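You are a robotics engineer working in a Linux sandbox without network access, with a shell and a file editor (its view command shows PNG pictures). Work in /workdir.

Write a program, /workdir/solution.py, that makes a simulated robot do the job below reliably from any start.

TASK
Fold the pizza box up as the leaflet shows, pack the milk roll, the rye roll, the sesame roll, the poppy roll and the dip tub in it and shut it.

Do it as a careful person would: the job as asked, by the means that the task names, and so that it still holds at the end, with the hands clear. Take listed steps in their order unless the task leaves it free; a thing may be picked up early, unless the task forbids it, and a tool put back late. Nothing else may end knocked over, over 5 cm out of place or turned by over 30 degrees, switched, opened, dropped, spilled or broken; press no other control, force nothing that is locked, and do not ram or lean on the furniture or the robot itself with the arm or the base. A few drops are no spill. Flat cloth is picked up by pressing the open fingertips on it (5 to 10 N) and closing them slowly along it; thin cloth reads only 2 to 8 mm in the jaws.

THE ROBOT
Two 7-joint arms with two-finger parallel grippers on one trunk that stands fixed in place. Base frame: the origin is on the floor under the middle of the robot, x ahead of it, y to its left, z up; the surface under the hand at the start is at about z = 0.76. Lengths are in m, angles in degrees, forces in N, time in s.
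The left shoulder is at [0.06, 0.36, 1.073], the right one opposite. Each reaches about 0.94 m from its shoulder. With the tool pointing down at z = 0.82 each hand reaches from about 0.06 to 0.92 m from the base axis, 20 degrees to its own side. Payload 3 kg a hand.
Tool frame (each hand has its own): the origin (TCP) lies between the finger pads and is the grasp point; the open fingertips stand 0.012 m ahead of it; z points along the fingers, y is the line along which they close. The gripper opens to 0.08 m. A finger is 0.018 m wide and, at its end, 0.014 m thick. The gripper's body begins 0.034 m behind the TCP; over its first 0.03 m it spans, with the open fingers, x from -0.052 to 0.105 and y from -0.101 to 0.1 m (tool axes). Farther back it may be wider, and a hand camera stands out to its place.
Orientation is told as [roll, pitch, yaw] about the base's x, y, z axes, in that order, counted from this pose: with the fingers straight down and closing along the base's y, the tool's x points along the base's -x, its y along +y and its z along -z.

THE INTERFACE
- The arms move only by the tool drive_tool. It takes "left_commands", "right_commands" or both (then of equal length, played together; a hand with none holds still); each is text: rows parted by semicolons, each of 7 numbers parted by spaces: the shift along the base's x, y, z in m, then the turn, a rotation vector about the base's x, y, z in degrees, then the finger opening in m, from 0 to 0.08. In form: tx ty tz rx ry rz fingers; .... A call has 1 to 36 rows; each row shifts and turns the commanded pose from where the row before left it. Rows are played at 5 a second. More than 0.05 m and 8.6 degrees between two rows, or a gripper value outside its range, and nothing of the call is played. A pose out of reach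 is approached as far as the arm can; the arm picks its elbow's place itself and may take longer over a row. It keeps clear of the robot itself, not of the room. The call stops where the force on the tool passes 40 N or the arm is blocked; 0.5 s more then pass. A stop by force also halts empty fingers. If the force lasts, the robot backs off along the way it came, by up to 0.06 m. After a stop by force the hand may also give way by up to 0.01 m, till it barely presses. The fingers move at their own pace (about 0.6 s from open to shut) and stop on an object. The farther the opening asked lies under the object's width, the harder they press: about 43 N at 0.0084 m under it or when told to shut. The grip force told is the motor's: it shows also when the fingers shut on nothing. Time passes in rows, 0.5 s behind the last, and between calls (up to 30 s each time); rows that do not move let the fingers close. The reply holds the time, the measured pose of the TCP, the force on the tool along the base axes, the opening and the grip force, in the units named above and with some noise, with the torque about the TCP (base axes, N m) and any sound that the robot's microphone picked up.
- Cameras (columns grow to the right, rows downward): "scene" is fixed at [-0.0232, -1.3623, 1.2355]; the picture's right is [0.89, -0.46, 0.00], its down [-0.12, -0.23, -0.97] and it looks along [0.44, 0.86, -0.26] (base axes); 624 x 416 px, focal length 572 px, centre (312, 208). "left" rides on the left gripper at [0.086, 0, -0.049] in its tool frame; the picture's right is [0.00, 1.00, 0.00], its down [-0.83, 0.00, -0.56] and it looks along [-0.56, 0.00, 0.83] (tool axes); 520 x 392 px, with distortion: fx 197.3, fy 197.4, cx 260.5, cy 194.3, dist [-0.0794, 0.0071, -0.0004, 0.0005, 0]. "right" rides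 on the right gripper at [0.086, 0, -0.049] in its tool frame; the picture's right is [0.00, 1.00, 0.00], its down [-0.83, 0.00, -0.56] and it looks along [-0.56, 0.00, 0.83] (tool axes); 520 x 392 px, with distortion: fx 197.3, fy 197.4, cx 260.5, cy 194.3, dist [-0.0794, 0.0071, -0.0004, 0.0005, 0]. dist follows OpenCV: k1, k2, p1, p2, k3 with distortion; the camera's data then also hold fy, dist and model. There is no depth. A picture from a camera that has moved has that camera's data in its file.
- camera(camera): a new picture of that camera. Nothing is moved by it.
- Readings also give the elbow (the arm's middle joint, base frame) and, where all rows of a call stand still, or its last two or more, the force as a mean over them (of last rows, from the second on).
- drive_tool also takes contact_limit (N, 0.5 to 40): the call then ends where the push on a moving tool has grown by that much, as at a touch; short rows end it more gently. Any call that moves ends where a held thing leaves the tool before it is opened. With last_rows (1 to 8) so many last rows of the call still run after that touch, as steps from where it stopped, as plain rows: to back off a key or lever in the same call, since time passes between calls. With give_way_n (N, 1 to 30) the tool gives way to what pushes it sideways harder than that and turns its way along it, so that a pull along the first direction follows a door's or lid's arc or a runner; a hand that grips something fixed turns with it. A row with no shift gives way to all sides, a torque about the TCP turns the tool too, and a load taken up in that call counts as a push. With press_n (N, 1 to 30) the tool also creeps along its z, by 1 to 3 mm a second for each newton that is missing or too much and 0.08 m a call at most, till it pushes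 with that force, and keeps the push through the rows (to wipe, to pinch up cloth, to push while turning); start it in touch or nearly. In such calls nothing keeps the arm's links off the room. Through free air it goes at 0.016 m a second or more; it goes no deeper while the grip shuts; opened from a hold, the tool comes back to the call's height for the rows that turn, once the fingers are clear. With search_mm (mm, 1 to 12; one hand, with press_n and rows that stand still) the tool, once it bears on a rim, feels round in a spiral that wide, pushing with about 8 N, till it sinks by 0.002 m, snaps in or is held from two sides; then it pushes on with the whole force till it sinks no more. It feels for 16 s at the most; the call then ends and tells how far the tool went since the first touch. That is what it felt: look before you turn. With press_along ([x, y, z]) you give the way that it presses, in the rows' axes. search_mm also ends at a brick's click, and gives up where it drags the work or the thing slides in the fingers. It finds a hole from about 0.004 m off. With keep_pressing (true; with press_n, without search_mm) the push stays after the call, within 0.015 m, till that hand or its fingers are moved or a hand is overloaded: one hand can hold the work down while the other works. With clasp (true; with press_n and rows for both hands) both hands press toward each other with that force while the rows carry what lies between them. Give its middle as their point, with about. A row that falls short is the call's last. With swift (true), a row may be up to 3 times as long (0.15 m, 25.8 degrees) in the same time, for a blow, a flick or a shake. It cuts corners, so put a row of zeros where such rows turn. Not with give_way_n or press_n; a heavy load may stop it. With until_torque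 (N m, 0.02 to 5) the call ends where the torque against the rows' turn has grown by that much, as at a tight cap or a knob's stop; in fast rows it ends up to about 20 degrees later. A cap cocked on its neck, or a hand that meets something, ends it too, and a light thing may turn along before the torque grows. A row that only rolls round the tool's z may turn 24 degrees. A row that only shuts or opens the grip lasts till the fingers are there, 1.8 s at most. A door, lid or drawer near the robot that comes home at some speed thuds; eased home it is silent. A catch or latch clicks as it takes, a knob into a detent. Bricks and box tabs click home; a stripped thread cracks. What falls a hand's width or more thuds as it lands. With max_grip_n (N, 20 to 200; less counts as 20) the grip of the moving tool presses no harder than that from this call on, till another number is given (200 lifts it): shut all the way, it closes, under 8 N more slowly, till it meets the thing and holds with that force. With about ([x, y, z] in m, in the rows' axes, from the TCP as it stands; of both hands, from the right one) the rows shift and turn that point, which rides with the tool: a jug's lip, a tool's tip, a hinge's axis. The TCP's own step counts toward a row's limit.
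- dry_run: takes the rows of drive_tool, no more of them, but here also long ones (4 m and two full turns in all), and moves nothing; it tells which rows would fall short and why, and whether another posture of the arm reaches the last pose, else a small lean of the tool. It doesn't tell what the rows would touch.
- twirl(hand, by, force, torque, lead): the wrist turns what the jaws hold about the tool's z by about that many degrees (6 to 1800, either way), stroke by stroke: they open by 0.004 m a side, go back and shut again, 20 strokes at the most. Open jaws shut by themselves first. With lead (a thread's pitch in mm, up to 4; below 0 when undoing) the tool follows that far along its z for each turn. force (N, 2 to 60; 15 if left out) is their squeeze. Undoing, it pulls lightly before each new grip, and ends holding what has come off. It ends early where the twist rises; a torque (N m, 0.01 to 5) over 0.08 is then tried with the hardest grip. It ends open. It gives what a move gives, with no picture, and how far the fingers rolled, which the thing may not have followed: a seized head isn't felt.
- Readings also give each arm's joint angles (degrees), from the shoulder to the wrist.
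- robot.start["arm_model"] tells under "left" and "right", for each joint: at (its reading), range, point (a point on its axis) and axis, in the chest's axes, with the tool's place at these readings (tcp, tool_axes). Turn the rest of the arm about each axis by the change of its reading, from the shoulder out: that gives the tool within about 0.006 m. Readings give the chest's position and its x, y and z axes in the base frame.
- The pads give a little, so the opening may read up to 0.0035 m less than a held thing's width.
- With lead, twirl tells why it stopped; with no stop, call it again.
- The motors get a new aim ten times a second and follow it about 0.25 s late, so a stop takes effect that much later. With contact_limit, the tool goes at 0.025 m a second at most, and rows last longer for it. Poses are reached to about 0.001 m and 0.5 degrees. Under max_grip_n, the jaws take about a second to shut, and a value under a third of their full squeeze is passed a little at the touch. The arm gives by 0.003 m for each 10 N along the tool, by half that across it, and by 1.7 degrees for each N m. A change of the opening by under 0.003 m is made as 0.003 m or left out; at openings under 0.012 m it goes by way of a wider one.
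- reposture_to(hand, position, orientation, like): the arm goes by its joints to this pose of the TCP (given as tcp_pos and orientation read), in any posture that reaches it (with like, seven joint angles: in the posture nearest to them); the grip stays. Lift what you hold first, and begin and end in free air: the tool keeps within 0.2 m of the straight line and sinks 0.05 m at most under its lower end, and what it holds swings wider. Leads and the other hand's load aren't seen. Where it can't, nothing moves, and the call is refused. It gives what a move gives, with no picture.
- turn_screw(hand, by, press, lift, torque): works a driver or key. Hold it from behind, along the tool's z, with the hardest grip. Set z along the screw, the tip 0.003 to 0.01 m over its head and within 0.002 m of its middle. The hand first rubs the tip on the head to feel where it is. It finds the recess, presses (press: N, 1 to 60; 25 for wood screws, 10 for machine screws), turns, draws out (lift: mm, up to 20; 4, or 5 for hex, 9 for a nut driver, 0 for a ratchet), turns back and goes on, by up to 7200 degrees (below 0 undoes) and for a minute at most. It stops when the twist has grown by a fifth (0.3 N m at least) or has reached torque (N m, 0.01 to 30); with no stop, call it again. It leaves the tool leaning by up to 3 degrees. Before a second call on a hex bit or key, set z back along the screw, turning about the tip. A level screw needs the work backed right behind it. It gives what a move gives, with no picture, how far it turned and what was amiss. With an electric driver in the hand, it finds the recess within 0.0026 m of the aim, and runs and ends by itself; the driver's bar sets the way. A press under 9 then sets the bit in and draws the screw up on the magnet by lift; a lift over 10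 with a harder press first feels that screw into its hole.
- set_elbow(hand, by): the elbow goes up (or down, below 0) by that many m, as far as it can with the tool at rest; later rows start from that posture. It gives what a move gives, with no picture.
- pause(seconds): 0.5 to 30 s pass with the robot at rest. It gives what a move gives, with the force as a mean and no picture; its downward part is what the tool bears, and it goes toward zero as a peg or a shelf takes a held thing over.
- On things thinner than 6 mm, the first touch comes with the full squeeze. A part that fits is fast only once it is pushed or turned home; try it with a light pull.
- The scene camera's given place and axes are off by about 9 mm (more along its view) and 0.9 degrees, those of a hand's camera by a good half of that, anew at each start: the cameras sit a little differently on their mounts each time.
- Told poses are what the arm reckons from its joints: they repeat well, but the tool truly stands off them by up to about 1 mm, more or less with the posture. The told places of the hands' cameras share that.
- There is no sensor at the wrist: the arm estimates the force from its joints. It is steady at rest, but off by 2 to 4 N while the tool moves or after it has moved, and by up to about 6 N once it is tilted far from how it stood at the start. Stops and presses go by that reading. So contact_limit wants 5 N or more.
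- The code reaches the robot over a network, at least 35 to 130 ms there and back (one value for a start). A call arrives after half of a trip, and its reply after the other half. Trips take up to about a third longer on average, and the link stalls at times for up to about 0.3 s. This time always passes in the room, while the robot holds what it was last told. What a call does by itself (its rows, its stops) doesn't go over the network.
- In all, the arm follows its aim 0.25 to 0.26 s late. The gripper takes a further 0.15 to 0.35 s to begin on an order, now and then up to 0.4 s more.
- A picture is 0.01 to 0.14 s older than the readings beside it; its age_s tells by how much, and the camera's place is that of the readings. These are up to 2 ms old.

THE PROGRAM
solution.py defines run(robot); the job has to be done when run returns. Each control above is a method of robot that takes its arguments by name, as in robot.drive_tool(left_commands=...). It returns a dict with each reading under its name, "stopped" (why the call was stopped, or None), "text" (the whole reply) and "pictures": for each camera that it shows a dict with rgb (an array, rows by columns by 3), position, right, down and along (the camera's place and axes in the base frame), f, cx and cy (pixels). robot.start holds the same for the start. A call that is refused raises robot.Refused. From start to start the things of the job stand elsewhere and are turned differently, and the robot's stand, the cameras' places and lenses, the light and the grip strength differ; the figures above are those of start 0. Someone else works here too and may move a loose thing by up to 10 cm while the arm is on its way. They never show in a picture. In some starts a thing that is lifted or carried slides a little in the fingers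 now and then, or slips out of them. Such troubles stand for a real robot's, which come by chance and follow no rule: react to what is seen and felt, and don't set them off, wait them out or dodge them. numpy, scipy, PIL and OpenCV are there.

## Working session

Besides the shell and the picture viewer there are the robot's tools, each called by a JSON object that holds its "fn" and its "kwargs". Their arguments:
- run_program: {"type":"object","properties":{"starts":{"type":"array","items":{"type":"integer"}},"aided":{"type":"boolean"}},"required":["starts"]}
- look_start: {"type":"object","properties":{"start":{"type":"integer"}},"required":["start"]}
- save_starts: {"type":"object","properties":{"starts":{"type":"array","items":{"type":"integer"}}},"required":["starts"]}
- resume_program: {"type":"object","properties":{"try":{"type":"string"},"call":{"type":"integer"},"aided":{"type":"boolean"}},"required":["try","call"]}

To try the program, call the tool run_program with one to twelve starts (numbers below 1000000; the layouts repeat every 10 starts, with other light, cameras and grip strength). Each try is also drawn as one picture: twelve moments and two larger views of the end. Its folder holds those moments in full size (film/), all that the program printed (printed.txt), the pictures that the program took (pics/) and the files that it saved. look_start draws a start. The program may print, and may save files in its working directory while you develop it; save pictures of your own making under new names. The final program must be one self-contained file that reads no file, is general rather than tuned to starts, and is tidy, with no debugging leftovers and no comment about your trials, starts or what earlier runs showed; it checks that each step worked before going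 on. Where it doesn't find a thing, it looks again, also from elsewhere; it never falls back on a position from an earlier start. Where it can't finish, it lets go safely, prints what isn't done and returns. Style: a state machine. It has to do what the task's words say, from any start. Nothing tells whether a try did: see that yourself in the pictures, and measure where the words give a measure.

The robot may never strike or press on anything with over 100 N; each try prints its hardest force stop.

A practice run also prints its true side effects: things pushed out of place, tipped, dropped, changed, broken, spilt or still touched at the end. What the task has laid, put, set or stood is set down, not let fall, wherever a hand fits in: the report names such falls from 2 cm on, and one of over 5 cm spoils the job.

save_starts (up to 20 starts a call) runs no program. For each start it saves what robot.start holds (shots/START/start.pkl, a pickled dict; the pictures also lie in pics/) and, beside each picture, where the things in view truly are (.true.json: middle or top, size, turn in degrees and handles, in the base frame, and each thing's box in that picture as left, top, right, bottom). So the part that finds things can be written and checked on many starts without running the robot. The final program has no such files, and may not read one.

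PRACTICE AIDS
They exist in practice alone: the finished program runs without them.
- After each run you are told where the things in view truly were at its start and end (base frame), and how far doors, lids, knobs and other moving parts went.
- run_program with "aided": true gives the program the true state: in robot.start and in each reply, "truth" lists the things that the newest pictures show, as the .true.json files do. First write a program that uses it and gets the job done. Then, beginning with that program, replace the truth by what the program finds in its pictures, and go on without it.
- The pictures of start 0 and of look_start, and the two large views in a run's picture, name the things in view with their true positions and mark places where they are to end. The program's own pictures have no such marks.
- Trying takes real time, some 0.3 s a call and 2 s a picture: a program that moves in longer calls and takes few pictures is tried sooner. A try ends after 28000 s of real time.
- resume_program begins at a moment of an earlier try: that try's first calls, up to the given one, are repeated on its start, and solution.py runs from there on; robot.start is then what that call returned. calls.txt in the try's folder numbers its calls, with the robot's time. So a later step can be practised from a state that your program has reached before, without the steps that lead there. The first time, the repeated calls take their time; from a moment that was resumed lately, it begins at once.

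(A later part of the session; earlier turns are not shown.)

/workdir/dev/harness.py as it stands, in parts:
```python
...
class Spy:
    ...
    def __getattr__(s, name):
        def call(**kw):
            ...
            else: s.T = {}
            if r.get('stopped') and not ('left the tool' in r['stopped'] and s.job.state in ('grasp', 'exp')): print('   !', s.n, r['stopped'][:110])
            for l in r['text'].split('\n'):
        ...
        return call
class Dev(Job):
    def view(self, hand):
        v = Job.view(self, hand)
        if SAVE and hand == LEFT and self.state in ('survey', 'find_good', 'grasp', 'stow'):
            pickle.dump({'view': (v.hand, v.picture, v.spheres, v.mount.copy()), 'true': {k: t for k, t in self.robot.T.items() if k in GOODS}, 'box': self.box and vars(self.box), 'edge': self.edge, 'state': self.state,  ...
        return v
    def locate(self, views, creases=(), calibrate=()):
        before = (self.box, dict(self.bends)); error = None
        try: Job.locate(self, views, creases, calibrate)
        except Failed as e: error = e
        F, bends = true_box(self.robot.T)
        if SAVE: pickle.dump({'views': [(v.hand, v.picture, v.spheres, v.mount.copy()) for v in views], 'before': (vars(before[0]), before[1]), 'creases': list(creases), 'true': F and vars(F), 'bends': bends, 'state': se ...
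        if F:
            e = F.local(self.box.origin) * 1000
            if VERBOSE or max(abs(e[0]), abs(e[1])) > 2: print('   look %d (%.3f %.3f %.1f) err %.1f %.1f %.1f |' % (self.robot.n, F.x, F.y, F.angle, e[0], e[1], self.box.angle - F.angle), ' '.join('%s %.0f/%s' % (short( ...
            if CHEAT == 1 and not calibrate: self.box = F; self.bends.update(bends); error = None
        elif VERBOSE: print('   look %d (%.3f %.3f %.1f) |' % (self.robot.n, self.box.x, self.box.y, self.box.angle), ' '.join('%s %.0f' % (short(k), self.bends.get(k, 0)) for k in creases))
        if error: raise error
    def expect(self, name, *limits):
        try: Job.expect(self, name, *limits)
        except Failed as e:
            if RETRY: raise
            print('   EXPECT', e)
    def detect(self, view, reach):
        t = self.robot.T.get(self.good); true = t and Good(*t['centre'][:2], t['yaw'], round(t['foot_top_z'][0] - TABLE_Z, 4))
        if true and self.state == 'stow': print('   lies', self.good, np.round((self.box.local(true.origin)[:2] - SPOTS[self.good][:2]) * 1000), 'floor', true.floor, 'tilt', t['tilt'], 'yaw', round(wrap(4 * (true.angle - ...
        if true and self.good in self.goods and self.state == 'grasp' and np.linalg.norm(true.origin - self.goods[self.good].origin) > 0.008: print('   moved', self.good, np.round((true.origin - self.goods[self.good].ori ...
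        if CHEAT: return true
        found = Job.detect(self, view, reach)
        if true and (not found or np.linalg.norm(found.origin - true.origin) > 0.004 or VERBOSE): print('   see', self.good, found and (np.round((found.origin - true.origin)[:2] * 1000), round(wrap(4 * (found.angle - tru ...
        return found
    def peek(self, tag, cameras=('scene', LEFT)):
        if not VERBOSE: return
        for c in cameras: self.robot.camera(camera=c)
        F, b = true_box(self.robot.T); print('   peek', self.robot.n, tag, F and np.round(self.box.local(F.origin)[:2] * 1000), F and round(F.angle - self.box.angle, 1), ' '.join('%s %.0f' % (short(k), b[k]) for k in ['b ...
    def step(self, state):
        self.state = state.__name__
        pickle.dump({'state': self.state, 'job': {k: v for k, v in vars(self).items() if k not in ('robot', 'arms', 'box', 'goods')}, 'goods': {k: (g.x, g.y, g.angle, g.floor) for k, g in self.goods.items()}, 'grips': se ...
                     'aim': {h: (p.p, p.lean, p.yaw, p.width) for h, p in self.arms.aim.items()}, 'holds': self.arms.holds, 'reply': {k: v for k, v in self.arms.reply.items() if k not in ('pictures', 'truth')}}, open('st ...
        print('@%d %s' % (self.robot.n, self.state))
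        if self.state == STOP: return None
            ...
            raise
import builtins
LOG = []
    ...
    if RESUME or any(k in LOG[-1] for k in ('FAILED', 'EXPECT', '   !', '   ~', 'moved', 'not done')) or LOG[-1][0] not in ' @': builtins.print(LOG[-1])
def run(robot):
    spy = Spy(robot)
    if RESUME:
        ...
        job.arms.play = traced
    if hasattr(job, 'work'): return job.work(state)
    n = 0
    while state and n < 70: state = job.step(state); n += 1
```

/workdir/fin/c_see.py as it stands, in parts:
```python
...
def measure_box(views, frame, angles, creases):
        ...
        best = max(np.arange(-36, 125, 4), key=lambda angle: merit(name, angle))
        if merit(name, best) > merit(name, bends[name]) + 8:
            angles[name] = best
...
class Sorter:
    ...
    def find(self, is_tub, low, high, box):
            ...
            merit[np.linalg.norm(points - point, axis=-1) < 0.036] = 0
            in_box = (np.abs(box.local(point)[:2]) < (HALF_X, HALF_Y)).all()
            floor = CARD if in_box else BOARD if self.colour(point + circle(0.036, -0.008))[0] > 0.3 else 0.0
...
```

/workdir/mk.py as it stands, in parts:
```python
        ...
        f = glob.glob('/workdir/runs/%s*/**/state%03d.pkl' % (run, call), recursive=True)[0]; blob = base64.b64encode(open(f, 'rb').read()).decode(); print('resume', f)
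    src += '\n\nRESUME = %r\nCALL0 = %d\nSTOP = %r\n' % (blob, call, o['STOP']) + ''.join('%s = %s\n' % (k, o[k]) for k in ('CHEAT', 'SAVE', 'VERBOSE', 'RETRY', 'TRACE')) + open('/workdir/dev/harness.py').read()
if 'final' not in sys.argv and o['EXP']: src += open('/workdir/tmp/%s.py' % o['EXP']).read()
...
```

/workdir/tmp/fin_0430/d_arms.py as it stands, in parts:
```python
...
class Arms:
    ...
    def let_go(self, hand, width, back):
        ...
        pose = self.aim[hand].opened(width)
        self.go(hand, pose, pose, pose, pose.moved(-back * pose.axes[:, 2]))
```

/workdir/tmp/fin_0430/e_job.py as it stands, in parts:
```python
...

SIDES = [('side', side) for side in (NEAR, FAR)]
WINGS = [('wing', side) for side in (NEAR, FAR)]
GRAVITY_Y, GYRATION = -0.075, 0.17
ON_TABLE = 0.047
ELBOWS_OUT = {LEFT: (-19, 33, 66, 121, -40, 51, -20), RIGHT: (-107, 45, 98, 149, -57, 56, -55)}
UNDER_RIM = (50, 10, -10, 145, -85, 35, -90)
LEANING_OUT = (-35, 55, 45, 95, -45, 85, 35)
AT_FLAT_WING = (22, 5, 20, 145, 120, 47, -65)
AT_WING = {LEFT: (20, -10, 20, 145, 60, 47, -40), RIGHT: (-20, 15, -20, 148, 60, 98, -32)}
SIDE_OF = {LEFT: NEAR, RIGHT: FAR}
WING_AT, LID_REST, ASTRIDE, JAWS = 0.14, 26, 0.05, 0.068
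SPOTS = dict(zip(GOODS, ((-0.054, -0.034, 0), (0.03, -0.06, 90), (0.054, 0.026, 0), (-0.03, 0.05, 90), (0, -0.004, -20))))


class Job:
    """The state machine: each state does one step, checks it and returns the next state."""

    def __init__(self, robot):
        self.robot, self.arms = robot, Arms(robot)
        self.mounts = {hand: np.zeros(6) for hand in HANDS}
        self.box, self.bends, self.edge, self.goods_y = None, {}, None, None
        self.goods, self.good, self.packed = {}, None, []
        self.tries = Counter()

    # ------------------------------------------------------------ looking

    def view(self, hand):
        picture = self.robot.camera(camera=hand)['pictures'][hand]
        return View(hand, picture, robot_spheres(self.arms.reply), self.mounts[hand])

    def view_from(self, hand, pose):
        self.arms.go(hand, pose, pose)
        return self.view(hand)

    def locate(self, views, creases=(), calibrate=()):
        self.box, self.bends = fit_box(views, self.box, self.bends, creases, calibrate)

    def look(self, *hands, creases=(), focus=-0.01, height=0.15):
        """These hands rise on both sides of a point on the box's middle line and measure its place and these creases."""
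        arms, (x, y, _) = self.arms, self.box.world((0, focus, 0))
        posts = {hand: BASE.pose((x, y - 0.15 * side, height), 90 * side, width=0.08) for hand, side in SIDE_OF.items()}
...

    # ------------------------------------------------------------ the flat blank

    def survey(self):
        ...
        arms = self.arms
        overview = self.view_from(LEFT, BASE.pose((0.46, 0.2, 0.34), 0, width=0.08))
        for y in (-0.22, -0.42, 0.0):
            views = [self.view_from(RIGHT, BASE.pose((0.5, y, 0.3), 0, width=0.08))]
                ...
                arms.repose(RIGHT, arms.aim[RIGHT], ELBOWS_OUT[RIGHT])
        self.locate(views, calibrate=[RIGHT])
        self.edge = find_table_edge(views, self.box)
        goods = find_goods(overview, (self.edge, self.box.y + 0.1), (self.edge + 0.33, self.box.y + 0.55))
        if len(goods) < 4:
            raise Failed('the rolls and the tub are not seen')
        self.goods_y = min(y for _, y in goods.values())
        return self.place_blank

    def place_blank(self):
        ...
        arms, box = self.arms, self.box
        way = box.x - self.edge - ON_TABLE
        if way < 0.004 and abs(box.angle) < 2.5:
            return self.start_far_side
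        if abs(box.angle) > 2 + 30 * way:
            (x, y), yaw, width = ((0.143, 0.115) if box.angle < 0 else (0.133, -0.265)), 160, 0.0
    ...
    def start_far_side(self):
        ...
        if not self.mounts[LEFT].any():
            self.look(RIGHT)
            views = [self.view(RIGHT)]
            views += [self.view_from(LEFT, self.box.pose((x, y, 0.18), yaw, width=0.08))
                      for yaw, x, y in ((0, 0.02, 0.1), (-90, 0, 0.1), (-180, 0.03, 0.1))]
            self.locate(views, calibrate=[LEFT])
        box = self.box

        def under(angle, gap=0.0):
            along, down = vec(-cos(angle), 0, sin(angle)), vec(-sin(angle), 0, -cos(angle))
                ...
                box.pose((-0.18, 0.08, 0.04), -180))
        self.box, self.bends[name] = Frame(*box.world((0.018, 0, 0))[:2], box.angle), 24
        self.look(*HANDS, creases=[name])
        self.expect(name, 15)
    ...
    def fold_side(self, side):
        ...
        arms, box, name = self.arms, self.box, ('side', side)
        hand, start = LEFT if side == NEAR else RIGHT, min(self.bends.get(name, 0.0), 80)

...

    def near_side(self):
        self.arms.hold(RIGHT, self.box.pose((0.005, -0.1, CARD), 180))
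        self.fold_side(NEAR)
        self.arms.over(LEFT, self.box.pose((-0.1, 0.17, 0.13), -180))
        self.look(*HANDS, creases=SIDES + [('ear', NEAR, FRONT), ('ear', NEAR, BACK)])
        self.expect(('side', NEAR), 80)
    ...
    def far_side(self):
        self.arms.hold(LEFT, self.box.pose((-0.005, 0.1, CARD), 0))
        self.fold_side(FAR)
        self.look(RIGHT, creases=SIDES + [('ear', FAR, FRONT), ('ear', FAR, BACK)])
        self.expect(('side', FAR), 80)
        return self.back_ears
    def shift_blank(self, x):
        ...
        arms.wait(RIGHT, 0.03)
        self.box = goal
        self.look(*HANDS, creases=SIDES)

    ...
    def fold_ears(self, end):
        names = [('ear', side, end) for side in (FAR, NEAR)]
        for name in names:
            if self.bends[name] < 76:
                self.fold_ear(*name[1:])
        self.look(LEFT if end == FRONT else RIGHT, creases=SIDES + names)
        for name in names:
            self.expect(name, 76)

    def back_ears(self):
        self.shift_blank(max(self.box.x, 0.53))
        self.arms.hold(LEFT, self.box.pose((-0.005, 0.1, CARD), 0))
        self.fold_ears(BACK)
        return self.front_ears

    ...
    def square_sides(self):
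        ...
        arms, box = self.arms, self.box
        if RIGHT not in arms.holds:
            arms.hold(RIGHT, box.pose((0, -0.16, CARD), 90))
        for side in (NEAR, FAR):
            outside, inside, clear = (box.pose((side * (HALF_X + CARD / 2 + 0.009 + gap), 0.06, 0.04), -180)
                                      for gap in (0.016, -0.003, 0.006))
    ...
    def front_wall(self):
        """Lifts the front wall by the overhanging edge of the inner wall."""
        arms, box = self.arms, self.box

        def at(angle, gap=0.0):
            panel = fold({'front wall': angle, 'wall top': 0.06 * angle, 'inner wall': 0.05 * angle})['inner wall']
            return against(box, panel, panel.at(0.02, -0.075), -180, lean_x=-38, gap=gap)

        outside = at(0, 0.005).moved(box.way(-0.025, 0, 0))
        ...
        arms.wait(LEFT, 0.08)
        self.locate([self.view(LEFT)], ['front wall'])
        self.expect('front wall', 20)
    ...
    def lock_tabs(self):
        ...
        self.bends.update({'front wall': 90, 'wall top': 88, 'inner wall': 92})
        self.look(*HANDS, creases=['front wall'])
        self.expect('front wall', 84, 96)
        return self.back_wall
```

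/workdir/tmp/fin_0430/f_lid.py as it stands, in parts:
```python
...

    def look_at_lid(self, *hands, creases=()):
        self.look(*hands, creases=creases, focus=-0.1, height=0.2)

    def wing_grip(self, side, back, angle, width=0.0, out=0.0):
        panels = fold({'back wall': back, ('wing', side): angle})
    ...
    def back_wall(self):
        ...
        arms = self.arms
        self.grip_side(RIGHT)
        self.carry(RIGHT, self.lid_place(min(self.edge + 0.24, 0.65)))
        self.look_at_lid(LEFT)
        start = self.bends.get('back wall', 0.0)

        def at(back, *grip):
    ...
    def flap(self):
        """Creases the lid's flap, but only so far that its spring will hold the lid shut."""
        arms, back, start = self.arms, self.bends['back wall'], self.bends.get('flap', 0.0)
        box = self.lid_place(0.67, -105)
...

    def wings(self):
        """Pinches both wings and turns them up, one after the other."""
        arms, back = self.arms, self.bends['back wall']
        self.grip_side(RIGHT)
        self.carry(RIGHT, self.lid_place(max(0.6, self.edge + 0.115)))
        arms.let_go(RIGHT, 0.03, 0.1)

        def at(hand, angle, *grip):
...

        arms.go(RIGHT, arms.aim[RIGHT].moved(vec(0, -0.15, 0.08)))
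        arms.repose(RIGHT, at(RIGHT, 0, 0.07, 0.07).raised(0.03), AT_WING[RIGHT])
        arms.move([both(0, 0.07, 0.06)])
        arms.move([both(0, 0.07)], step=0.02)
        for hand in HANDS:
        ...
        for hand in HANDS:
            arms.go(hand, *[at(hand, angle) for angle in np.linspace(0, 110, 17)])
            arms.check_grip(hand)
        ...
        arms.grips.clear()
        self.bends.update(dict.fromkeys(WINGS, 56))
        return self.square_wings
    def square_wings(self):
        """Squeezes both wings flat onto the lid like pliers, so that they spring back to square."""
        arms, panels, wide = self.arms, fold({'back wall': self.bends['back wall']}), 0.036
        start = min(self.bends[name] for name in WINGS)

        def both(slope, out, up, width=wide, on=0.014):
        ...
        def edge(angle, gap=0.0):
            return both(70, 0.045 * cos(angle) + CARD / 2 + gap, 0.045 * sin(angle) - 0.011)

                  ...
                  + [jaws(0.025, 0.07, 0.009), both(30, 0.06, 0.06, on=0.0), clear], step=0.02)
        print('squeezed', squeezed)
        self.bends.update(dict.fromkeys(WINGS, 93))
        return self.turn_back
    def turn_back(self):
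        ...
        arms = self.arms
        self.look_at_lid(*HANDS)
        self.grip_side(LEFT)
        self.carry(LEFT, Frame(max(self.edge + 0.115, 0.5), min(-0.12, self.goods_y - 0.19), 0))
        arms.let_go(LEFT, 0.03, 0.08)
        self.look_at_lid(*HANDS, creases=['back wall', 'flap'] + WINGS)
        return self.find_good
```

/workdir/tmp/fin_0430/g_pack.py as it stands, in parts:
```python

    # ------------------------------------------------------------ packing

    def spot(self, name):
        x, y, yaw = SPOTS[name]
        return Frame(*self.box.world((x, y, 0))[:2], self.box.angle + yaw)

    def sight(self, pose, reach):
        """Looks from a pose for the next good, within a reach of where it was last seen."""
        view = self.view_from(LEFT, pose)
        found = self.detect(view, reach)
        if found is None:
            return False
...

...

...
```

View /workdir/tmp/v.png

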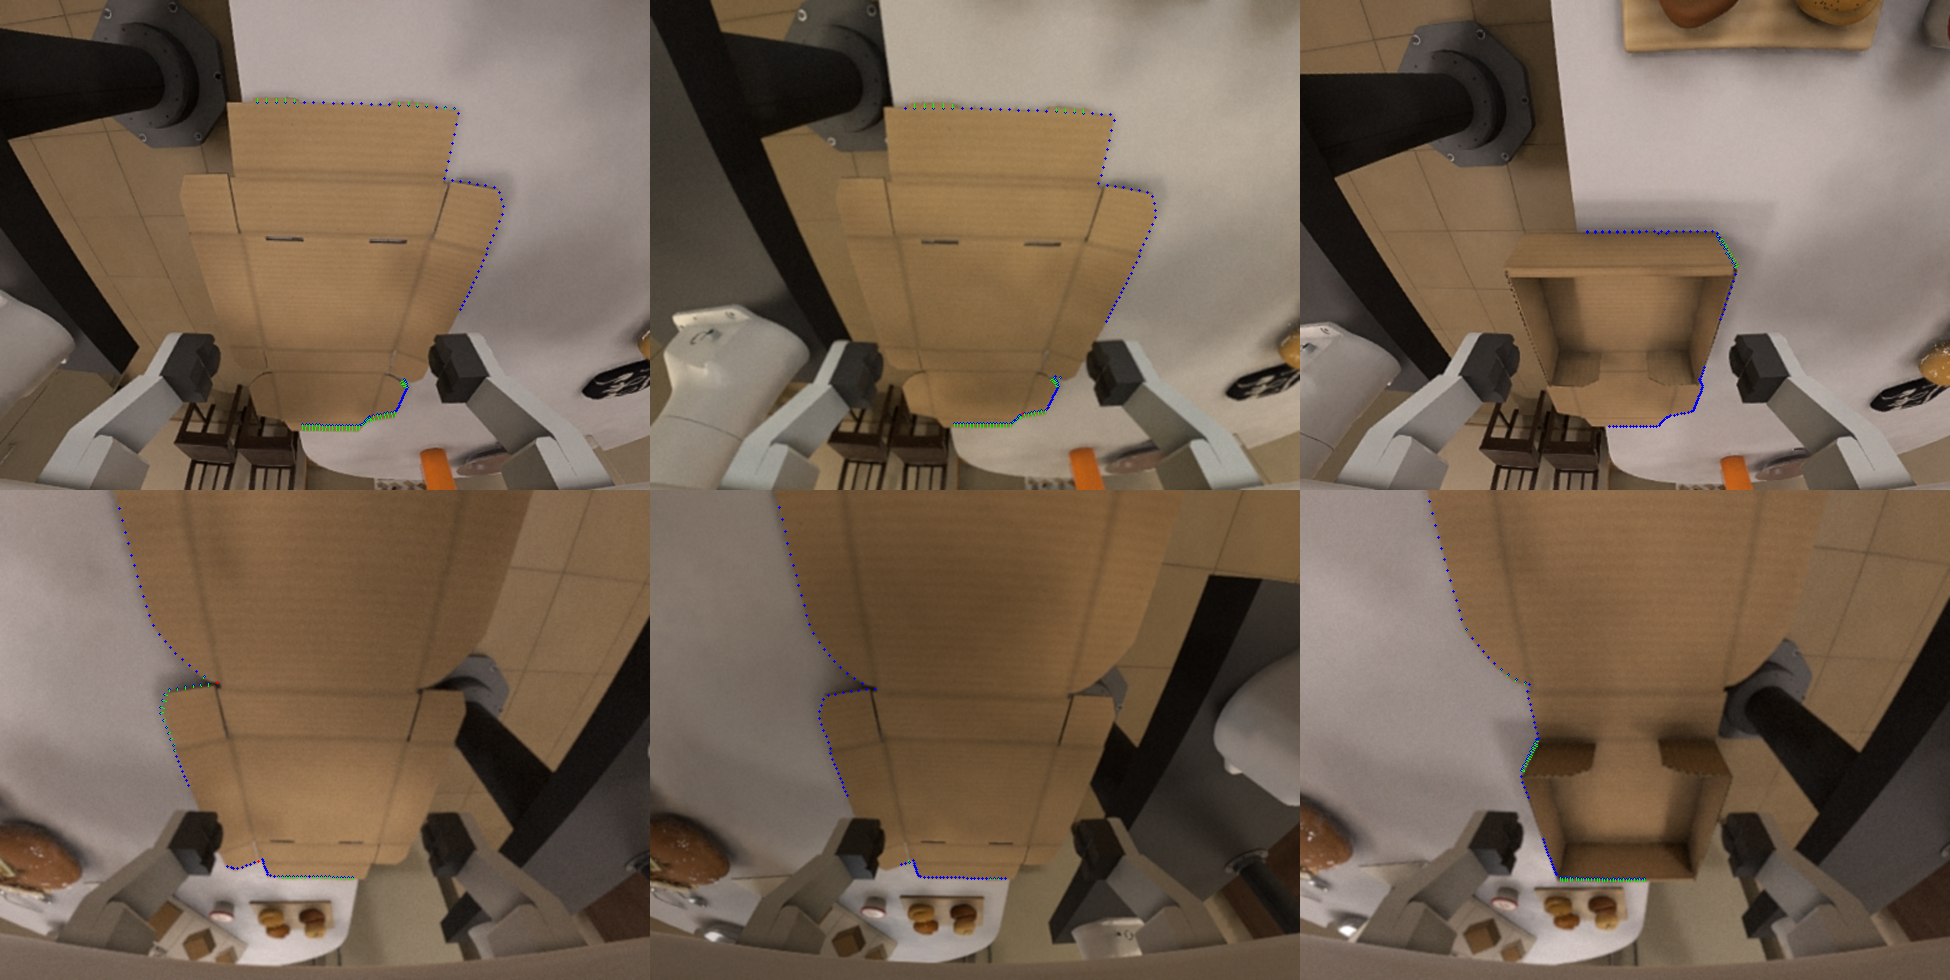

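```bash
cd /workdir && python - <<'E'
exec(open('/workdir/tmp/ed.py').read())
f='fin/e_job.py'
cut(f,"SIDES = [","    # ------------------------------------------------------------ the flat blank",'''SIDES = [('side', side) for side in (NEAR, FAR)]
WINGS = [('wing', side) for side in (NEAR, FAR)]
SIDE_OF = {LEFT: NEAR, RIGHT: FAR}

# The flat blank: its centre of gravity and radius of gyration, and how far its middle stays from the table's edge.
GRAVITY_Y, GYRATION, ON_TABLE = -0.075, 0.17, 0.047
# Where along a wing it is worked on, the angle at which the creased back wall rests, and two finger openings.
WING_AT, LID_REST, ASTRIDE, JAWS = 0.14, 23.5, 0.05, 0.068
# The goods' places in the box (x, y, the hand's yaw): a pinwheel that leaves room for the fingers, the wings and the flap.
SPOTS = dict(zip(GOODS, ((-0.054, -0.031, 0), (0.028, -0.057, 90), (0.054, 0.027, 0), (-0.029, 0.052, 90), (0, -0.002, -20))))

# Arm postures (joint angles).
ELBOWS_OUT = {LEFT: (-19, 33, 66, 121, -40, 51, -20), RIGHT: (-107, 45, 98, 149, -57, 56, -55)}
UNDER_RIM = (50, 10, -10, 145, -85, 35, -90)
LEANING_OUT = (-35, 55, 45, 95, -45, 85, 35)
AT_FLAT_WING = (22, 5, 20, 145, 120, 47, -65)
AT_WING = {LEFT: (20, -10, 20, 145, 60, 47, -40), RIGHT: (-20, 15, -20, 148, 60, 98, -32)}

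# After trouble a state is tried again, or else the state named here; each at most so often.
AFTER_TROUBLE = {'start_far_side': 'place_blank', 'lock_tabs': 'inner_wall', 'grasp': 'find_good',
                 'tuck_flap': 'raise_lid', 'press_lid': 'raise_lid'}
MOST_TRIES = {'place_blank': 12, 'lock_tabs': 6, 'find_good': 8, 'grasp': 8, 'stow': 6, 'tuck_flap': 6}


class Job:
    """The state machine: each state does one step, checks it and returns the next state."""

    def __init__(self, robot):
        self.robot, self.arms = robot, Arms(robot)
        self.mounts = {hand: np.zeros(6) for hand in HANDS}
        self.box, self.bends, self.creases = None, {}, []
        self.edge, self.goods_y = 0.0, None
        self.goods, self.good, self.in_hand, self.packed = {}, None, False, []
        self.locked = self.folded = self.shut = False

    def work(self, state):
        tries, troubled = Counter(), False
        while state:
            name = state.__name__
            tries[name, self.good] += 1
            if tries[name, self.good] > MOST_TRIES.get(name, 4):
                return self.give_up()
            try:
                if troubled:
                    self.recover()
                state, troubled = self.step(state), False
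            except (Failed, self.robot.Refused) as trouble:
                print(f'{name}: {trouble}')
                state, troubled = getattr(self, AFTER_TROUBLE.get(name, name)), True

    def step(self, state):
        return state()

    def recover(self):
        """Frees both hands and looks how things stand."""
        self.arms.withdraw(keep=[LEFT] if self.in_hand else [])
        if self.edge:
            self.look(*([RIGHT] if self.in_hand or not self.mounts[LEFT].any() else HANDS))

    def give_up(self):
        try:
            if self.in_hand:
                self.set_down(self.goods[self.good])
            self.arms.withdraw()
        except (Failed, self.robot.Refused) as trouble:
            print(f'letting go: {trouble}')
        undone = [] if self.folded else ['folding the box']
        undone += [f'packing the {name}' for name in GOODS if name not in self.packed]
        print('Not done:', ', '.join(undone + ['shutting the box']))

    # ------------------------------------------------------------ looking

    def view(self, hand):
        picture = self.robot.camera(camera=hand)['pictures'][hand]
        return View(hand, picture, robot_spheres(self.arms.reply), self.mounts[hand], self.edge)

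    def view_from(self, hand, pose):
        self.arms.go(hand, pose, pose)
        return self.view(hand)

    def calibrate(self, hand, views):
        """Fits a camera's mount to the flat blank."""
        self.box = fit_box(views, self.box, self.bends, calibrate=[hand])[0]
        if not agrees(views, self.box, self.bends, 0.65):
            self.mounts[hand][:] = 0
            raise Failed('the views of the blank do not agree')

    def locate(self, views):
        """Measures the box's place and the creases in work; searches farther if it is not where it was left."""
        box, bends = measure_box(views, self.box, self.bends, self.creases)
        if not agrees(views, box, bends, 0.7):
            box, bends = measure_box(views, search_box(views, self.box, self.bends, 0.12, 24), self.bends, self.creases)
            if not agrees(views, box, bends, 0.6):
                raise Failed('the box does not look as it should')
        self.box, self.bends = box, bends

    def look(self, *hands):
        """These hands rise on both sides of the box and look at it."""
        focus, height = (-0.1, 0.2) if self.locked else (-0.01, 0.15)
        arms, (x, y, _) = self.arms, self.box.world((0, focus, 0))
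        posts = {hand: BASE.pose((x, y - 0.15 * side, height), 90 * side, width=0.08) for hand, side in SIDE_OF.items()}
        for hand in hands:
            arms.release(hand)
        arms.move([{hand: arms.above(hand, height - 0.02) for hand in hands}] + [{hand: posts[hand] for hand in hands}])
        for hand in hands:
            arms.repose(hand, posts[hand], ELBOWS_OUT[hand])
        views = [self.view(hand) for hand in hands]
        self.locate(views)
        return views

    def bend(self, name):
        return self.bends.get(name, 0.0)

    def expect(self, name, least, most=180):
        if not least <= self.bend(name) <= most:
            raise Failed(f'{name} stands at {self.bend(name):.0f} degrees')

''')
sub(f,'''        self.locate(views, calibrate=[RIGHT])
        self.edge = find_table_edge(views, self.box)
        goods = find_goods(overview, (self.edge, self.box.y + 0.1), (self.edge + 0.33, self.box.y + 0.55))
        if len(goods) < 4:
            raise Failed('the rolls and the tub are not seen')
        self.goods_y = min(y for _, y in goods.values())
        return self.place_blank
''','''        self.calibrate(RIGHT, views)
        self.edge = find_table_edge(views, self.box)
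        return self.survey_goods

    def survey_goods(self):
        """Finds out how near the goods lie, for the box has to stay clear of them."""
        for y, height in ((0.33, 0.25), (0.25, 0.2), (0.42, 0.2)):
            self.sight(BASE.pose((self.edge + 0.16, self.box.y + y, height), 0, width=0.08), 0.3)
            if len(self.goods) == len(GOODS):
                break
        if len(self.goods) < len(GOODS) - 1:
            raise Failed('the rolls and the tub are not seen')
        self.goods_y = min(good.y for good in self.goods.values())
        self.arms.go(LEFT, BASE.pose((0.46, 0.2, 0.34), 0, width=0.08))
        return self.place_blank
''')
sub(f,"        overview = self.view_from(LEFT, BASE.pose((0.46, 0.2, 0.34), 0, width=0.08))\n","        arms.go(LEFT, BASE.pose((0.46, 0.2, 0.34), 0, width=0.08))\n")
sub(f,'''        way = box.x - self.edge - ON_TABLE
        if way''','''        way = box.x - self.edge - ON_TABLE
        if self.bend(('side', FAR)) >= 15:
            return self.near_side
        if way''')
sub(f,"self.locate(views, calibrate=[LEFT])","self.calibrate(LEFT, views)")
sub(f,'''            self.look(RIGHT)
            views = [self.view(RIGHT)]
''','''            views = self.look(RIGHT)
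''')
sub(f,"        box = self.box\n\n        def under(","        box, self.creases = self.box, [name, 'back wall']\n\n        def under(")
sub(f,'''Frame(*box.world((0.018, 0, 0))[:2], box.angle), 24
        self.look(*HANDS, creases=[name])''','''Frame(*box.world((0.024, 0, 0))[:2], box.angle - 2.5), 24
        self.look(*HANDS)''')
sub(f,"min(self.bends.get(name, 0.0), 80)","min(self.bend(name), 80)")
sub(f,'''    def near_side(self):
''','''    def near_side(self):
        self.creases = SIDES + ['back wall']
''')
sub(f,"self.look(*HANDS, creases=SIDES + [('ear', NEAR, FRONT), ('ear', NEAR, BACK)])","self.look(*HANDS)")
sub(f,'''        self.fold_side(FAR)
        self.look(RIGHT, creases=SIDES + [('ear', FAR, FRONT), ('ear', FAR, BACK)])''','''        self.fold_side(FAR)
        self.creases, self.bends['back wall'] = SIDES, 0.0
        self.look(RIGHT)''')
sub(f,"        self.box = goal\n        self.look(*HANDS, creases=SIDES)","        self.box = goal\n        self.look(*HANDS)")
sub(f,'''(FAR, NEAR)]
        for name in names:''','''(FAR, NEAR)]
        self.creases = SIDES + names
        for name in names:''')
sub(f,"self.look(LEFT if end == FRONT else RIGHT, creases=SIDES + names)","self.look(LEFT if end == FRONT else RIGHT)")
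sub(f,'''            self.expect(name, 76)
''','''            self.expect(name, 76)
        self.creases = SIDES
''')
sub(f,'''        self.shift_blank(max(self.box.x, 0.53))
''','''        self.shift_blank(max(self.box.x, 0.53))
        if self.bend(('side', NEAR)) < 78:
            return self.near_side
''')
sub(f,"self.look(*HANDS, creases=SIDES)","self.look(*HANDS)")
sub(f,'''        """Lifts the front wall by the overhanging edge of the inner wall."""
        arms, box = self.arms, self.box
''','''        """Lifts the front wall by the overhanging edge of the inner wall."""
        self.creases = ['front wall']
        if self.bend('front wall') >= 20:
            return self.inner_wall
        self.shift_blank(self.edge + ON_TABLE)
        arms, box = self.arms, self.box
''')
sub(f,"self.locate([self.view(LEFT)], ['front wall'])","self.locate([self.view(LEFT)])")
sub(f,'''        if RIGHT not in arms.holds:
            arms.hold(RIGHT, box.pose((0, -0.122, CARD), 180))

        def inner(''','''        self.creases = ['front wall', 'wall top', 'inner wall']
        if RIGHT not in arms.holds:
            arms.hold(RIGHT, box.pose((0, -0.122, CARD), 180))

        def inner(''')
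sub(f,'''        self.look(*HANDS, creases=['front wall'])
        self.expect('front wall', 84, 96)
        return''','''        self.creases = []
        if not agrees(self.look(*HANDS), self.box, self.bends, 0.3, ['front wall', 'wall top']):
            self.creases = ['front wall', 'wall top', 'inner wall']
            raise Failed('the front wall has sprung open')
        self.locked = True
        return''')
f='fin/c_see.py'
sub(f,"merit(name, bends[name]) + 8","merit(name, bends[name]) + 8")
f='fin/d_arms.py'
sub(f,'''        self.go(hand, pose, pose, pose, pose.moved(-back * pose.axes[:, 2]))
''','''        self.go(hand, pose, pose, pose, pose.moved(-back * pose.axes[:, 2]))

    def withdraw(self, keep=()):
        """Frees the hands from whatever they were at, a pinning hand last. The hands in `keep` do not open."""
        for hand in sorted(HANDS, key=self.holds.__contains__):
            self.holds.discard(hand)
            if self.aim[hand].p[2] < TABLE_Z + 0.19:
                width = self.aim[hand].width
                self.let_go(hand, width if hand in keep else max(width, 0.03), 0.07)
                self.go(hand, self.above(hand, 0.13))
''')

f='fin/f_lid.py'
cut(f,"    def look_at_lid(","    def wing_grip(","")
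sub(f,'''        self.grip_side(RIGHT)
        self.carry(RIGHT, self.lid_place(min(self.edge + 0.24, 0.65)))
        self.look_at_lid(LEFT)
        start = self.bends.get('back wall', 0.0)
''','''        self.grip_side(RIGHT)
        self.carry(RIGHT, self.lid_place(min(self.edge + 0.24, 0.65)))
        self.look(LEFT)
        self.creases, start = ['back wall'], self.bend('back wall')
''')
sub(f,"self.bends['back wall'], self.bends.get('flap', 0.0)","self.bend('back wall'), self.bend('flap')")
sub(f,'''    def wings(self):
        """Pinches both wings and turns them up, one after the other."""
        arms, back = self.arms, self.bends['back wall']
        self.grip_side(RIGHT)
        self.carry(RIGHT, self.lid_place(max(0.6, self.edge + 0.115)))
        arms.let_go(RIGHT, 0.03, 0.1)
''','''    def lid_between_hands(self):
        """Lays the box so that both hands can get at the wings."""
        arms = self.arms
        self.grip_side(RIGHT)
        self.carry(RIGHT, self.lid_place(max(0.6, self.edge + 0.115)))
        arms.let_go(RIGHT, 0.03, 0.1)
        arms.go(RIGHT, arms.aim[RIGHT].moved(vec(0, -0.15, 0.08)))

    def wings(self):
        """Pinches both wings and turns them up, one after the other."""
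        arms, back, start = self.arms, self.bend('back wall'), np.mean([self.bend(name) for name in WINGS])
        self.lid_between_hands()
''')
sub(f,'''        arms.go(RIGHT, arms.aim[RIGHT].moved(vec(0, -0.15, 0.08)))
        arms.repose(RIGHT, at(RIGHT, 0, 0.07, 0.07).raised(0.03), AT_WING[RIGHT])
        arms.move([both(0, 0.07, 0.06)])
        arms.move([both(0, 0.07)], step=0.02)''','''        arms.repose(RIGHT, at(RIGHT, start, 0.07, 0.07).raised(0.03), AT_WING[RIGHT])
        arms.move([both(start, 0.07, 0.06)])
        arms.move([both(start, 0.07)], step=0.02)''')
sub(f,"np.linspace(0, 110, 17)","np.linspace(start, 110, 17)")
sub(f,"dict.fromkeys(WINGS, 56)","dict.fromkeys(WINGS, 53)")
sub(f,'''        arms, panels, wide = self.arms, fold({'back wall': self.bends['back wall']}), 0.036
        start = min(self.bends[name] for name in WINGS)
''','''        arms, panels, wide = self.arms, fold({'back wall': self.bend('back wall')}), 0.036
        start = min(self.bend(name) for name in WINGS)
        if abs(self.box.angle + 90) > 8:
            self.lid_between_hands()
''')
sub(f,"0.045 * sin(angle) - 0.011)","0.045 * sin(angle) - np.interp(angle, (50, 90), (0.016, 0.012)))")
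sub(f,'''        print('squeezed', squeezed)
''','''        if not all(0.004 < width < 0.012 for width in squeezed):
            raise Failed('a wing has slipped past the fingers')
''')
cut(f,"        self.look_at_lid(*HANDS)\n        self.grip_side(LEFT)",None,'''        self.creases = []
        self.look(*HANDS)
        self.grip_side(LEFT)
        self.carry(LEFT, Frame(max(self.edge + 0.115, 0.5), min(-0.12, self.goods_y - 0.19), 0))
        arms.let_go(LEFT, 0.03, 0.08)
        self.creases = ['back wall', 'flap'] + WINGS
        self.look(*HANDS)
        wings = min(self.bend(name) for name in WINGS)
        for state, angle, least in ((self.back_wall, self.bend('back wall'), 12), (self.flap, self.bend('flap'), 25),
                                    (self.wings, wings, 35), (self.square_wings, wings, 84)):
            if angle < least:
                return state
        self.folded = True
        return self.find_good
''')

open('/workdir/fin/g_pack.py','w').write('''
    # ------------------------------------------------------------ packing

    def spot(self, name):
        x, y, yaw = SPOTS[name]
        return Good(*self.box.world((x, y, 0))[:2], self.box.angle + yaw, CARD)

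    def sight(self, pose, reach):
        """Looks from a pose, notes the goods within a reach of it, and tells whether the next good is among them."""
        view = self.view_from(LEFT, pose)
        low, high = (np.clip(pose.p[:2] + way * reach, (self.edge, -1), (self.edge + 0.36, 1)) for way in (-1, 1))
        found = self.detect(view, low, high)
        self.goods.update({name: good for name, good in found.items() if name not in self.packed})
        return self.good in found

    def detect(self, view, low, high):
        return Sorter(view).goods(low, high, self.box if self.folded else None, self.goods)

    def sight_box(self):
        return self.sight(self.box.pose((0, -0.025, 0.125), -90, width=0.08), 0.13)

    def lies_well(self):
        """Whether the good lies at its spot, clear of where the wings and the flap come down."""
        x, y, _ = self.box.local(self.goods[self.good].origin)
        return np.hypot(*(vec(x, y) - SPOTS[self.good][:2])) < 0.011 and abs(x) < 0.063 and y < 0.06

    def find_good(self):
        """Chooses the next good. If its place is not known, looks for it in the box and over the table."""
        self.good = next((name for name in GOODS if name not in self.packed), None)
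        if self.good is None:
            return self.raise_lid
        self.arms.go(LEFT, self.arms.above(LEFT, 0.12))
        posts = [BASE.pose((self.edge + x, self.goods_y + y, 0.2), 0, width=JAWS)
                 for x, y in ((0.14, 0.05), (0.25, 0.0), (0.2, 0.2), (0.1, -0.05), (0.27, -0.15))]
        if self.good in self.goods or self.sight_box() or any(self.sight(post, 0.22) for post in posts):
            return self.grasp
        raise Failed(f'the {self.good} is not seen')

    def grasp_yaw(self):
        """The yaw that meets two flat sides of the good and leaves the hand most room."""
        good = self.goods[self.good]
        others = [other.origin for name, other in self.goods.items() if name != self.good]
        yaws = np.arange(-180, 46, 15) if self.good == TUB else good.angle % 90 + np.arange(-270, 1, 90)

        def merit(yaw):
            hand = Frame(good.x, good.y, yaw)
            fingers = hand.world([(x, y, 0) for x in (-0.009, 0.009) for y in (-0.052, -0.034, 0.034, 0.052)])
            body = hand.world([(0.055, 0, 0), (-0.11, 0, 0)] + [(x, y, 0) for x in (-0.025, 0.025) for y in (-0.1, 0.1)])
            room = [0.012, self.edge + 0.335 - body[:, 0].max()]
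            room += [np.linalg.norm(fingers - other, axis=1).min() - 0.029 for other in others]
            walls = np.abs(np.abs(self.box.local(fingers)[:, :2] / (HALF_X, HALF_Y)).max(1) - 1) * HALF_X
            return min(*room, walls.min() - 0.008) - 2e-5 * abs(yaw + 45)

        return max((yaw for yaw in yaws if -200 < yaw < 70), key=merit)

    def feels_good(self):
        """Whether the left fingers press on something. Single readings are too noisy to tell."""
        return np.median([self.robot.pause(seconds=0.5)['left_finger_force'] for _ in range(3)]) > 0.7

    def grasp(self):
        """Comes down over the good in stages, looking again at each, and shuts the fingers till they feel it."""
        arms, yaw = self.arms, 0.0

        def over(height):
            return BASE.pose((*self.goods[self.good].origin[:2], height), yaw, width=JAWS)

        def lost():
            del self.goods[self.good]
            return self.find_good

        if not (self.sight_box() if self.goods[self.good].floor == CARD else self.sight(over(0.12), 0.13)):
            return lost()
        if self.lies_well():
            self.packed.append(self.good)
            return self.find_good
        before, yaw = self.goods[self.good], self.grasp_yaw()
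        arms.go(LEFT, over(0.075))
        seen = self.sight(over(0.075 if before.floor == CARD else 0.05), 0.13)
        if not seen or np.linalg.norm(self.goods[self.good].origin - before.origin) > 0.006:
            arms.go(LEFT, arms.above(LEFT, 0.075))
            return self.grasp
        arms.go(LEFT, over(arms.aim[LEFT].p[2] - TABLE_Z - TIP), over(self.goods[self.good].floor + 0.011), step=0.012)
        for width in (0.0496, 0.0465, 0.0434):
            arms.wait(LEFT, width)
            if self.feels_good():
                self.in_hand = True
                return self.stow
        arms.let_go(LEFT, JAWS, 0.06)
        raise Failed(f'the fingers do not feel the {self.good}')

    def set_down(self, place):
        """Carries the good just over the walls and sets it down."""
        arms, width = self.arms, self.arms.aim[LEFT].width
        yaw = wrap(2 * place.angle, -120) / 2

        def at(height, opening=width):
            return BASE.pose((place.x, place.y, height), yaw, width=opening)

        arms.go(LEFT, arms.above(LEFT, 0.05), step=0.015)
        self.peek('lifted')
        arms.go(LEFT, arms.above(LEFT, 0.08), at(0.08), step=0.025)
        self.peek('carried')
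        arms.go(LEFT, at(place.floor + 0.0115), step=0.012)
        self.in_hand = False
        arms.go(LEFT, *[at(place.floor + 0.0115, 0.058)] * 3, at(0.075, 0.058), step=0.015)

    def stow(self):
        """Sets the good down at its spot; the next look at it tells whether it lies there."""
        self.set_down(self.spot(self.good))
        self.goods[self.good] = self.spot(self.good)
        return self.grasp
''')
sub('fin/c_see.py',"in_box = (np.abs(","in_box = box is not None and (np.abs(")

f='fin/h_shut.py'
sub(f,'''    def at_front(self, y, z, width=0.0):''','''    def at_front(self, y, z, width=0.0, lean=35):''')
sub(f,"-90, lean_y=35, width=width","-90, lean_y=lean, width=width")
sub(f,"z = WALL + CARD / 2 + (CARD / 2","z = WALL - 0.001 + (CARD / 2")
sub(f,'''        self.look_at_lid(*HANDS, creases=['back wall', 'flap'] + WINGS)
        box, start = self.box, self.bends['back wall']
''','''        self.creases = ['back wall', 'lid', 'flap']
        self.look(*HANDS)
        box, start, bent = self.box, self.bend('back wall'), self.bend('lid')
''')
cut(f,"        under = push(start, 0, 0.172)",None,'''        flat = bent < 15
        first = (start, 0, 0.172) if flat else (start, min(bent, 46), 0.058)
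        behind = push(*first).moved(box.way(0, -0.06, -0.01 if flat else 0.02))
        arms.repose(RIGHT, box.pose((0.03, -0.4 if flat else -0.27, 0.22), 90))
        arms.move([{LEFT: self.at_front(0.13, 0.14, 0.07), RIGHT: behind.moved(box.way(0, -0.01, 0.06))},
                   {LEFT: self.at_front(0.11, 0.048, 0.07), RIGHT: behind}])
        arms.move([{LEFT: self.at_front(0.098, 0.048, 0.07), RIGHT: push(*first, gap=0.008)}], step=0.01)
        if flat:
            arms.go(RIGHT, *[push(back, 0, 0.172) for back in np.linspace(start, 88, 14)])
            arms.go(RIGHT, push(88, 0, 0.06), step=0.015)
            first = (90.5, 0)
        arms.go(RIGHT, *[push(back, angle, 0.058, lean) for back, angle, lean in np.linspace((*first[:2], 45), (90.5, 46, 40), 12)],
                *[push(90.5, 46, 0.058, 40, yaw) for yaw in np.linspace(90, 0, 13)], self.astride(47), self.astride(50))
        arms.go(LEFT, self.at_front(0.15, 0.06, 0.07), self.at_front(0.16, 0.13))
        self.bends.update({'back wall': 90, 'lid': 50})
        return self.tuck_flap

    def tuck_flap(self):
        """Lowers the lid with its wings inside the sides, and leads the flap in behind the front wall."""
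        arms = self.arms

        def on_flap(lid, angle, gap=0.0):
            flap = fold({'back wall': 90, 'lid': lid, 'flap': angle})['flap']
            return self.at_front(*flap.at(0.026, 0, -CARD / 2 - gap)[1:], lean=15)

        arms.go(RIGHT, *[self.astride(angle) for angle in np.linspace(self.bend('lid'), 65, 6)])
        self.peek('65')
        arms.go(LEFT, on_flap(65, 48, 0.02), *[on_flap(65, angle) for angle in np.linspace(48, 107, 13)])
        self.peek('flap in')
        arms.move([{LEFT: on_flap(angle, 107), RIGHT: self.astride(angle)} for angle in np.linspace(65, 78.5, 8)])
        self.peek('78')
        arms.go(LEFT, arms.aim[LEFT].moved(self.box.way(0, 0.012, 0)), step=0.004)
        arms.go(LEFT, self.at_front(0.115, 0.13, lean=15))
        self.bends.update({'lid': 78.5, 'flap': 100})
        view = self.view_from(LEFT, self.box.pose((0, 0.025, 0.14), -90))
        self.peek('out')
        before_wall = self.box.world([(x, 0.109, 0.069) for x in np.linspace(-0.05, 0.05, 11)])
        if np.median(tints(view.sample(view.rgb, view.project(before_wall)[None]))[..., 0]) > 0.3:
            arms.go(LEFT, self.at_front(0.16, 0.16))
            return self.tuck_flap
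        return self.press_lid

    def press_lid(self):
        """Presses the lid down flush, takes both hands away and looks whether it stays shut."""
        arms = self.arms

        def on_top(height):
            return self.box.pose((0, 0.06, height), -90, lean_y=10)

        arms.go(LEFT, on_top(0.115))
        arms.go(LEFT, on_top(0.056), on_top(0.056), step=0.005)
        self.peek('pressed')
        arms.go(LEFT, on_top(0.1), step=0.01)
        arms.go(RIGHT, arms.aim[RIGHT].moved(self.box.way(0, -0.03, 0.04)))
        self.bends.update({'back wall': 88, 'lid': 92, 'flap': 88})
        self.creases = ['back wall', 'lid']
        self.look(*HANDS)
        if self.bend('back wall') + self.bend('lid') < 174:
            raise Failed('the lid stands open')
        return None

    def peek(self, tag):
        pass


def run(robot):
    job = Job(robot)
    job.work(job.survey)
''')
sub('fin/e_job.py',"self.locked = self.folded = self.shut = False","self.locked = self.folded = False")

f='dev/harness.py'
cut(f,"class Dev(Job):","import builtins",'''class Dev(Job):
    def view(self, hand):
        v = Job.view(self, hand)
        if SAVE and hand == LEFT and self.state in ('survey_goods', 'find_good', 'grasp', 'stow', 'tuck_flap'):
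            pickle.dump({'view': (v.hand, v.picture, v.spheres, v.mount.copy()), 'true': {k: t for k, t in self.robot.T.items() if k in GOODS}, 'box': self.box and vars(self.box), 'edge': self.edge, 'state': self.state, 'good': self.good, 'packed': list(self.packed), 'hand': (self.arms.aim[LEFT].p, self.arms.aim[LEFT].yaw)}, open('goods%03d.pkl' % self.robot.n, 'wb'))
        return v
    def calibrate(self, hand, views): self.logged(lambda: Job.calibrate(self, hand, views), views, [], True)
    def locate(self, views): self.logged(lambda: Job.locate(self, views), views, self.creases)
    def logged(self, call, views, creases, calibrate=False):
        before = (self.box, dict(self.bends)); error = None
        try: call()
        except Failed as e: error = e
        F, bends = true_box(self.robot.T); ag = '%d/%d' % agreement(views, self.box, self.bends)
        if SAVE: pickle.dump({'views': [(v.hand, v.picture, v.spheres, v.mount.copy()) for v in views], 'before': (vars(before[0]), before[1]), 'creases': list(creases), 'true': F and vars(F), 'bends': bends, 'state': self.state}, open('look%03d.pkl' % self.robot.n, 'wb'))
        if F:
            e = F.local(self.box.origin) * 1000
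            print('   look %d (%.3f %.3f %.1f) err %.1f %.1f %.1f %s |' % (self.robot.n, F.x, F.y, F.angle, e[0], e[1], self.box.angle - F.angle, ag), ' '.join('%s %.0f/%s' % (short(k), self.bends.get(k, 0), '%.0f' % bends[k] if k in bends else '?') for k in creases))
            if CHEAT == 1 and not calibrate: self.box = F; self.bends.update(bends); error = None
        else: print('   look %d (%.3f %.3f %.1f) %s |' % (self.robot.n, self.box.x, self.box.y, self.box.angle, ag), ' '.join('%s %.0f' % (short(k), self.bends.get(k, 0)) for k in creases))
        if error: raise error
    def detect(self, view, low, high):
        R = Job.detect(self, view, low, high); found = R.get(self.good)
        t = self.robot.T.get(self.good); true = t and Good(*t['centre'][:2], t['yaw'], round(t['foot_top_z'][0] - TABLE_Z, 4))
        if true and self.good in self.goods and self.state == 'grasp' and np.linalg.norm(true.origin - self.goods[self.good].origin) > 0.02: print('   moved', self.good, np.round((true.origin - self.goods[self.good].origin)[:2] * 1000), true.floor, 'hand z', round(self.arms.aim[LEFT].p[2] - 0.772, 3))
        if true: print('   see', self.robot.n, self.good, found and '%s yaw %.0f floor %.3f/%.3f' % (np.round((found.origin - true.origin)[:2] * 1000), wrap(4 * (found.angle - true.angle)) / 4, found.floor, true.floor), 'lies %s tilt %.0f' % (np.round((self.box.local(true.origin)[:2] - SPOTS[self.good][:2]) * 1000), t['tilt']) if abs(self.box.local(true.origin)[1]) < .09 else '')
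        else: print('   see', self.robot.n, self.good, bool(found), len(R))
        return R
    def feels_good(self):
        r = Job.feels_good(self); print('   feel', self.arms.aim[LEFT].width, self.arms.read(LEFT, 'gripper_width'), self.arms.read(LEFT, 'finger_force'), r); return r
    def peek(self, tag, cameras=('scene', LEFT)):
        if not VERBOSE: return
        if self.state == 'stow':
            self.view(LEFT); t = self.robot.T.get(self.good); a = self.arms.aim[LEFT]
            return print('   peek', self.robot.n, tag, t and np.round(a.axes.T @ (t['centre'] - a.p) * 1000), t and t['tilt'], self.arms.read(LEFT, 'gripper_width'), self.arms.read(LEFT, 'finger_force'))
        for c in cameras: self.robot.camera(camera=c)
        F, b = true_box(self.robot.T); print('   peek', self.robot.n, tag, F and np.round(self.box.local(F.origin)[:2] * 1000), F and round(F.angle - self.box.angle, 1), ' '.join('%s %.0f' % (short(k), b[k]) for k in ['back wall', 'lid', 'flap'] + WINGS if k in b), np.round(self.arms.read(LEFT, 'contact_force')), np.round(self.arms.read(RIGHT, 'contact_force')))
    def step(self, state):
        self.state = state.__name__
        pickle.dump({'state': self.state, 'job': {k: v for k, v in vars(self).items() if k not in ('robot', 'arms', 'box', 'goods')}, 'goods': {k: (g.x, g.y, g.angle, g.floor) for k, g in self.goods.items()}, 'grips': self.arms.grips, 'box': self.box and (self.box.x, self.box.y, self.box.angle),
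                     'aim': {h: (p.p, p.lean, p.yaw, p.width) for h, p in self.arms.aim.items()}, 'holds': self.arms.holds, 'reply': {k: v for k, v in self.arms.reply.items() if k not in ('pictures', 'truth')}}, open('state%03d.pkl' % self.robot.n, 'wb'))
        print('@%d %s' % (self.robot.n, self.state))
        if self.state == STOP: return None
        if VERBOSE and self.state in ('flap', 'square_wings', 'turn_back'): self.peek('enter', ['scene'])
        try: return state()
        except Failed as e:
            if RETRY: raise
            print('   FAILED', e); return None
''')
sub(f,"    if hasattr(job, 'work'): return job.work(state)\n    n = 0\n    while state and n < 70: state = job.step(state); n += 1","    job.work(state)")
sub(f,"def run(robot):\n    spy","def run(robot):\n    spy")
sub(f,"if r.get('stopped') and not ('left the tool' in r['stopped'] and s.job.state in ('grasp', 'exp')): print('   !', s.n, r['stopped'][:110])","if r.get('stopped'): print('   -' if 'left the tool' in r['stopped'] and s.job.state in ('grasp', 'exp') else '   !', s.n, s.job.state, r['stopped'][:90])")
E
cat dev/dry_stubs.py
```

```text
search_box = lambda *a, **k: Frame(x, y, th)
fit_box = lambda v, f, a, *r, **k: (f, a)
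agreement = lambda *a, **k: (999, 999)
find_table_edge = lambda *a: edge
find_goods = lambda *a: {k: vec(edge + 0.1, item_y) for k in GOODS}
def _detect(self, view, reach):
    if self.good not in self.goods:
        k = GOODS.index(self.good); self.goods[self.good] = Good(edge + (0.07, 0.09, 0.17, 0.18, 0.27)[k], item_y + (0.085, 0, 0.1, 0.02, 0)[k], (13, 38, 63, 88, 0)[k], 0.008 * (k < 4))
    return self.goods[self.good]
Dry.detect = _detect
_reply = F.reply
def _reply2(s, text=''):
    r = _reply(s, text); r['left_finger_force'] = 3; return r
F.reply = _reply2
```

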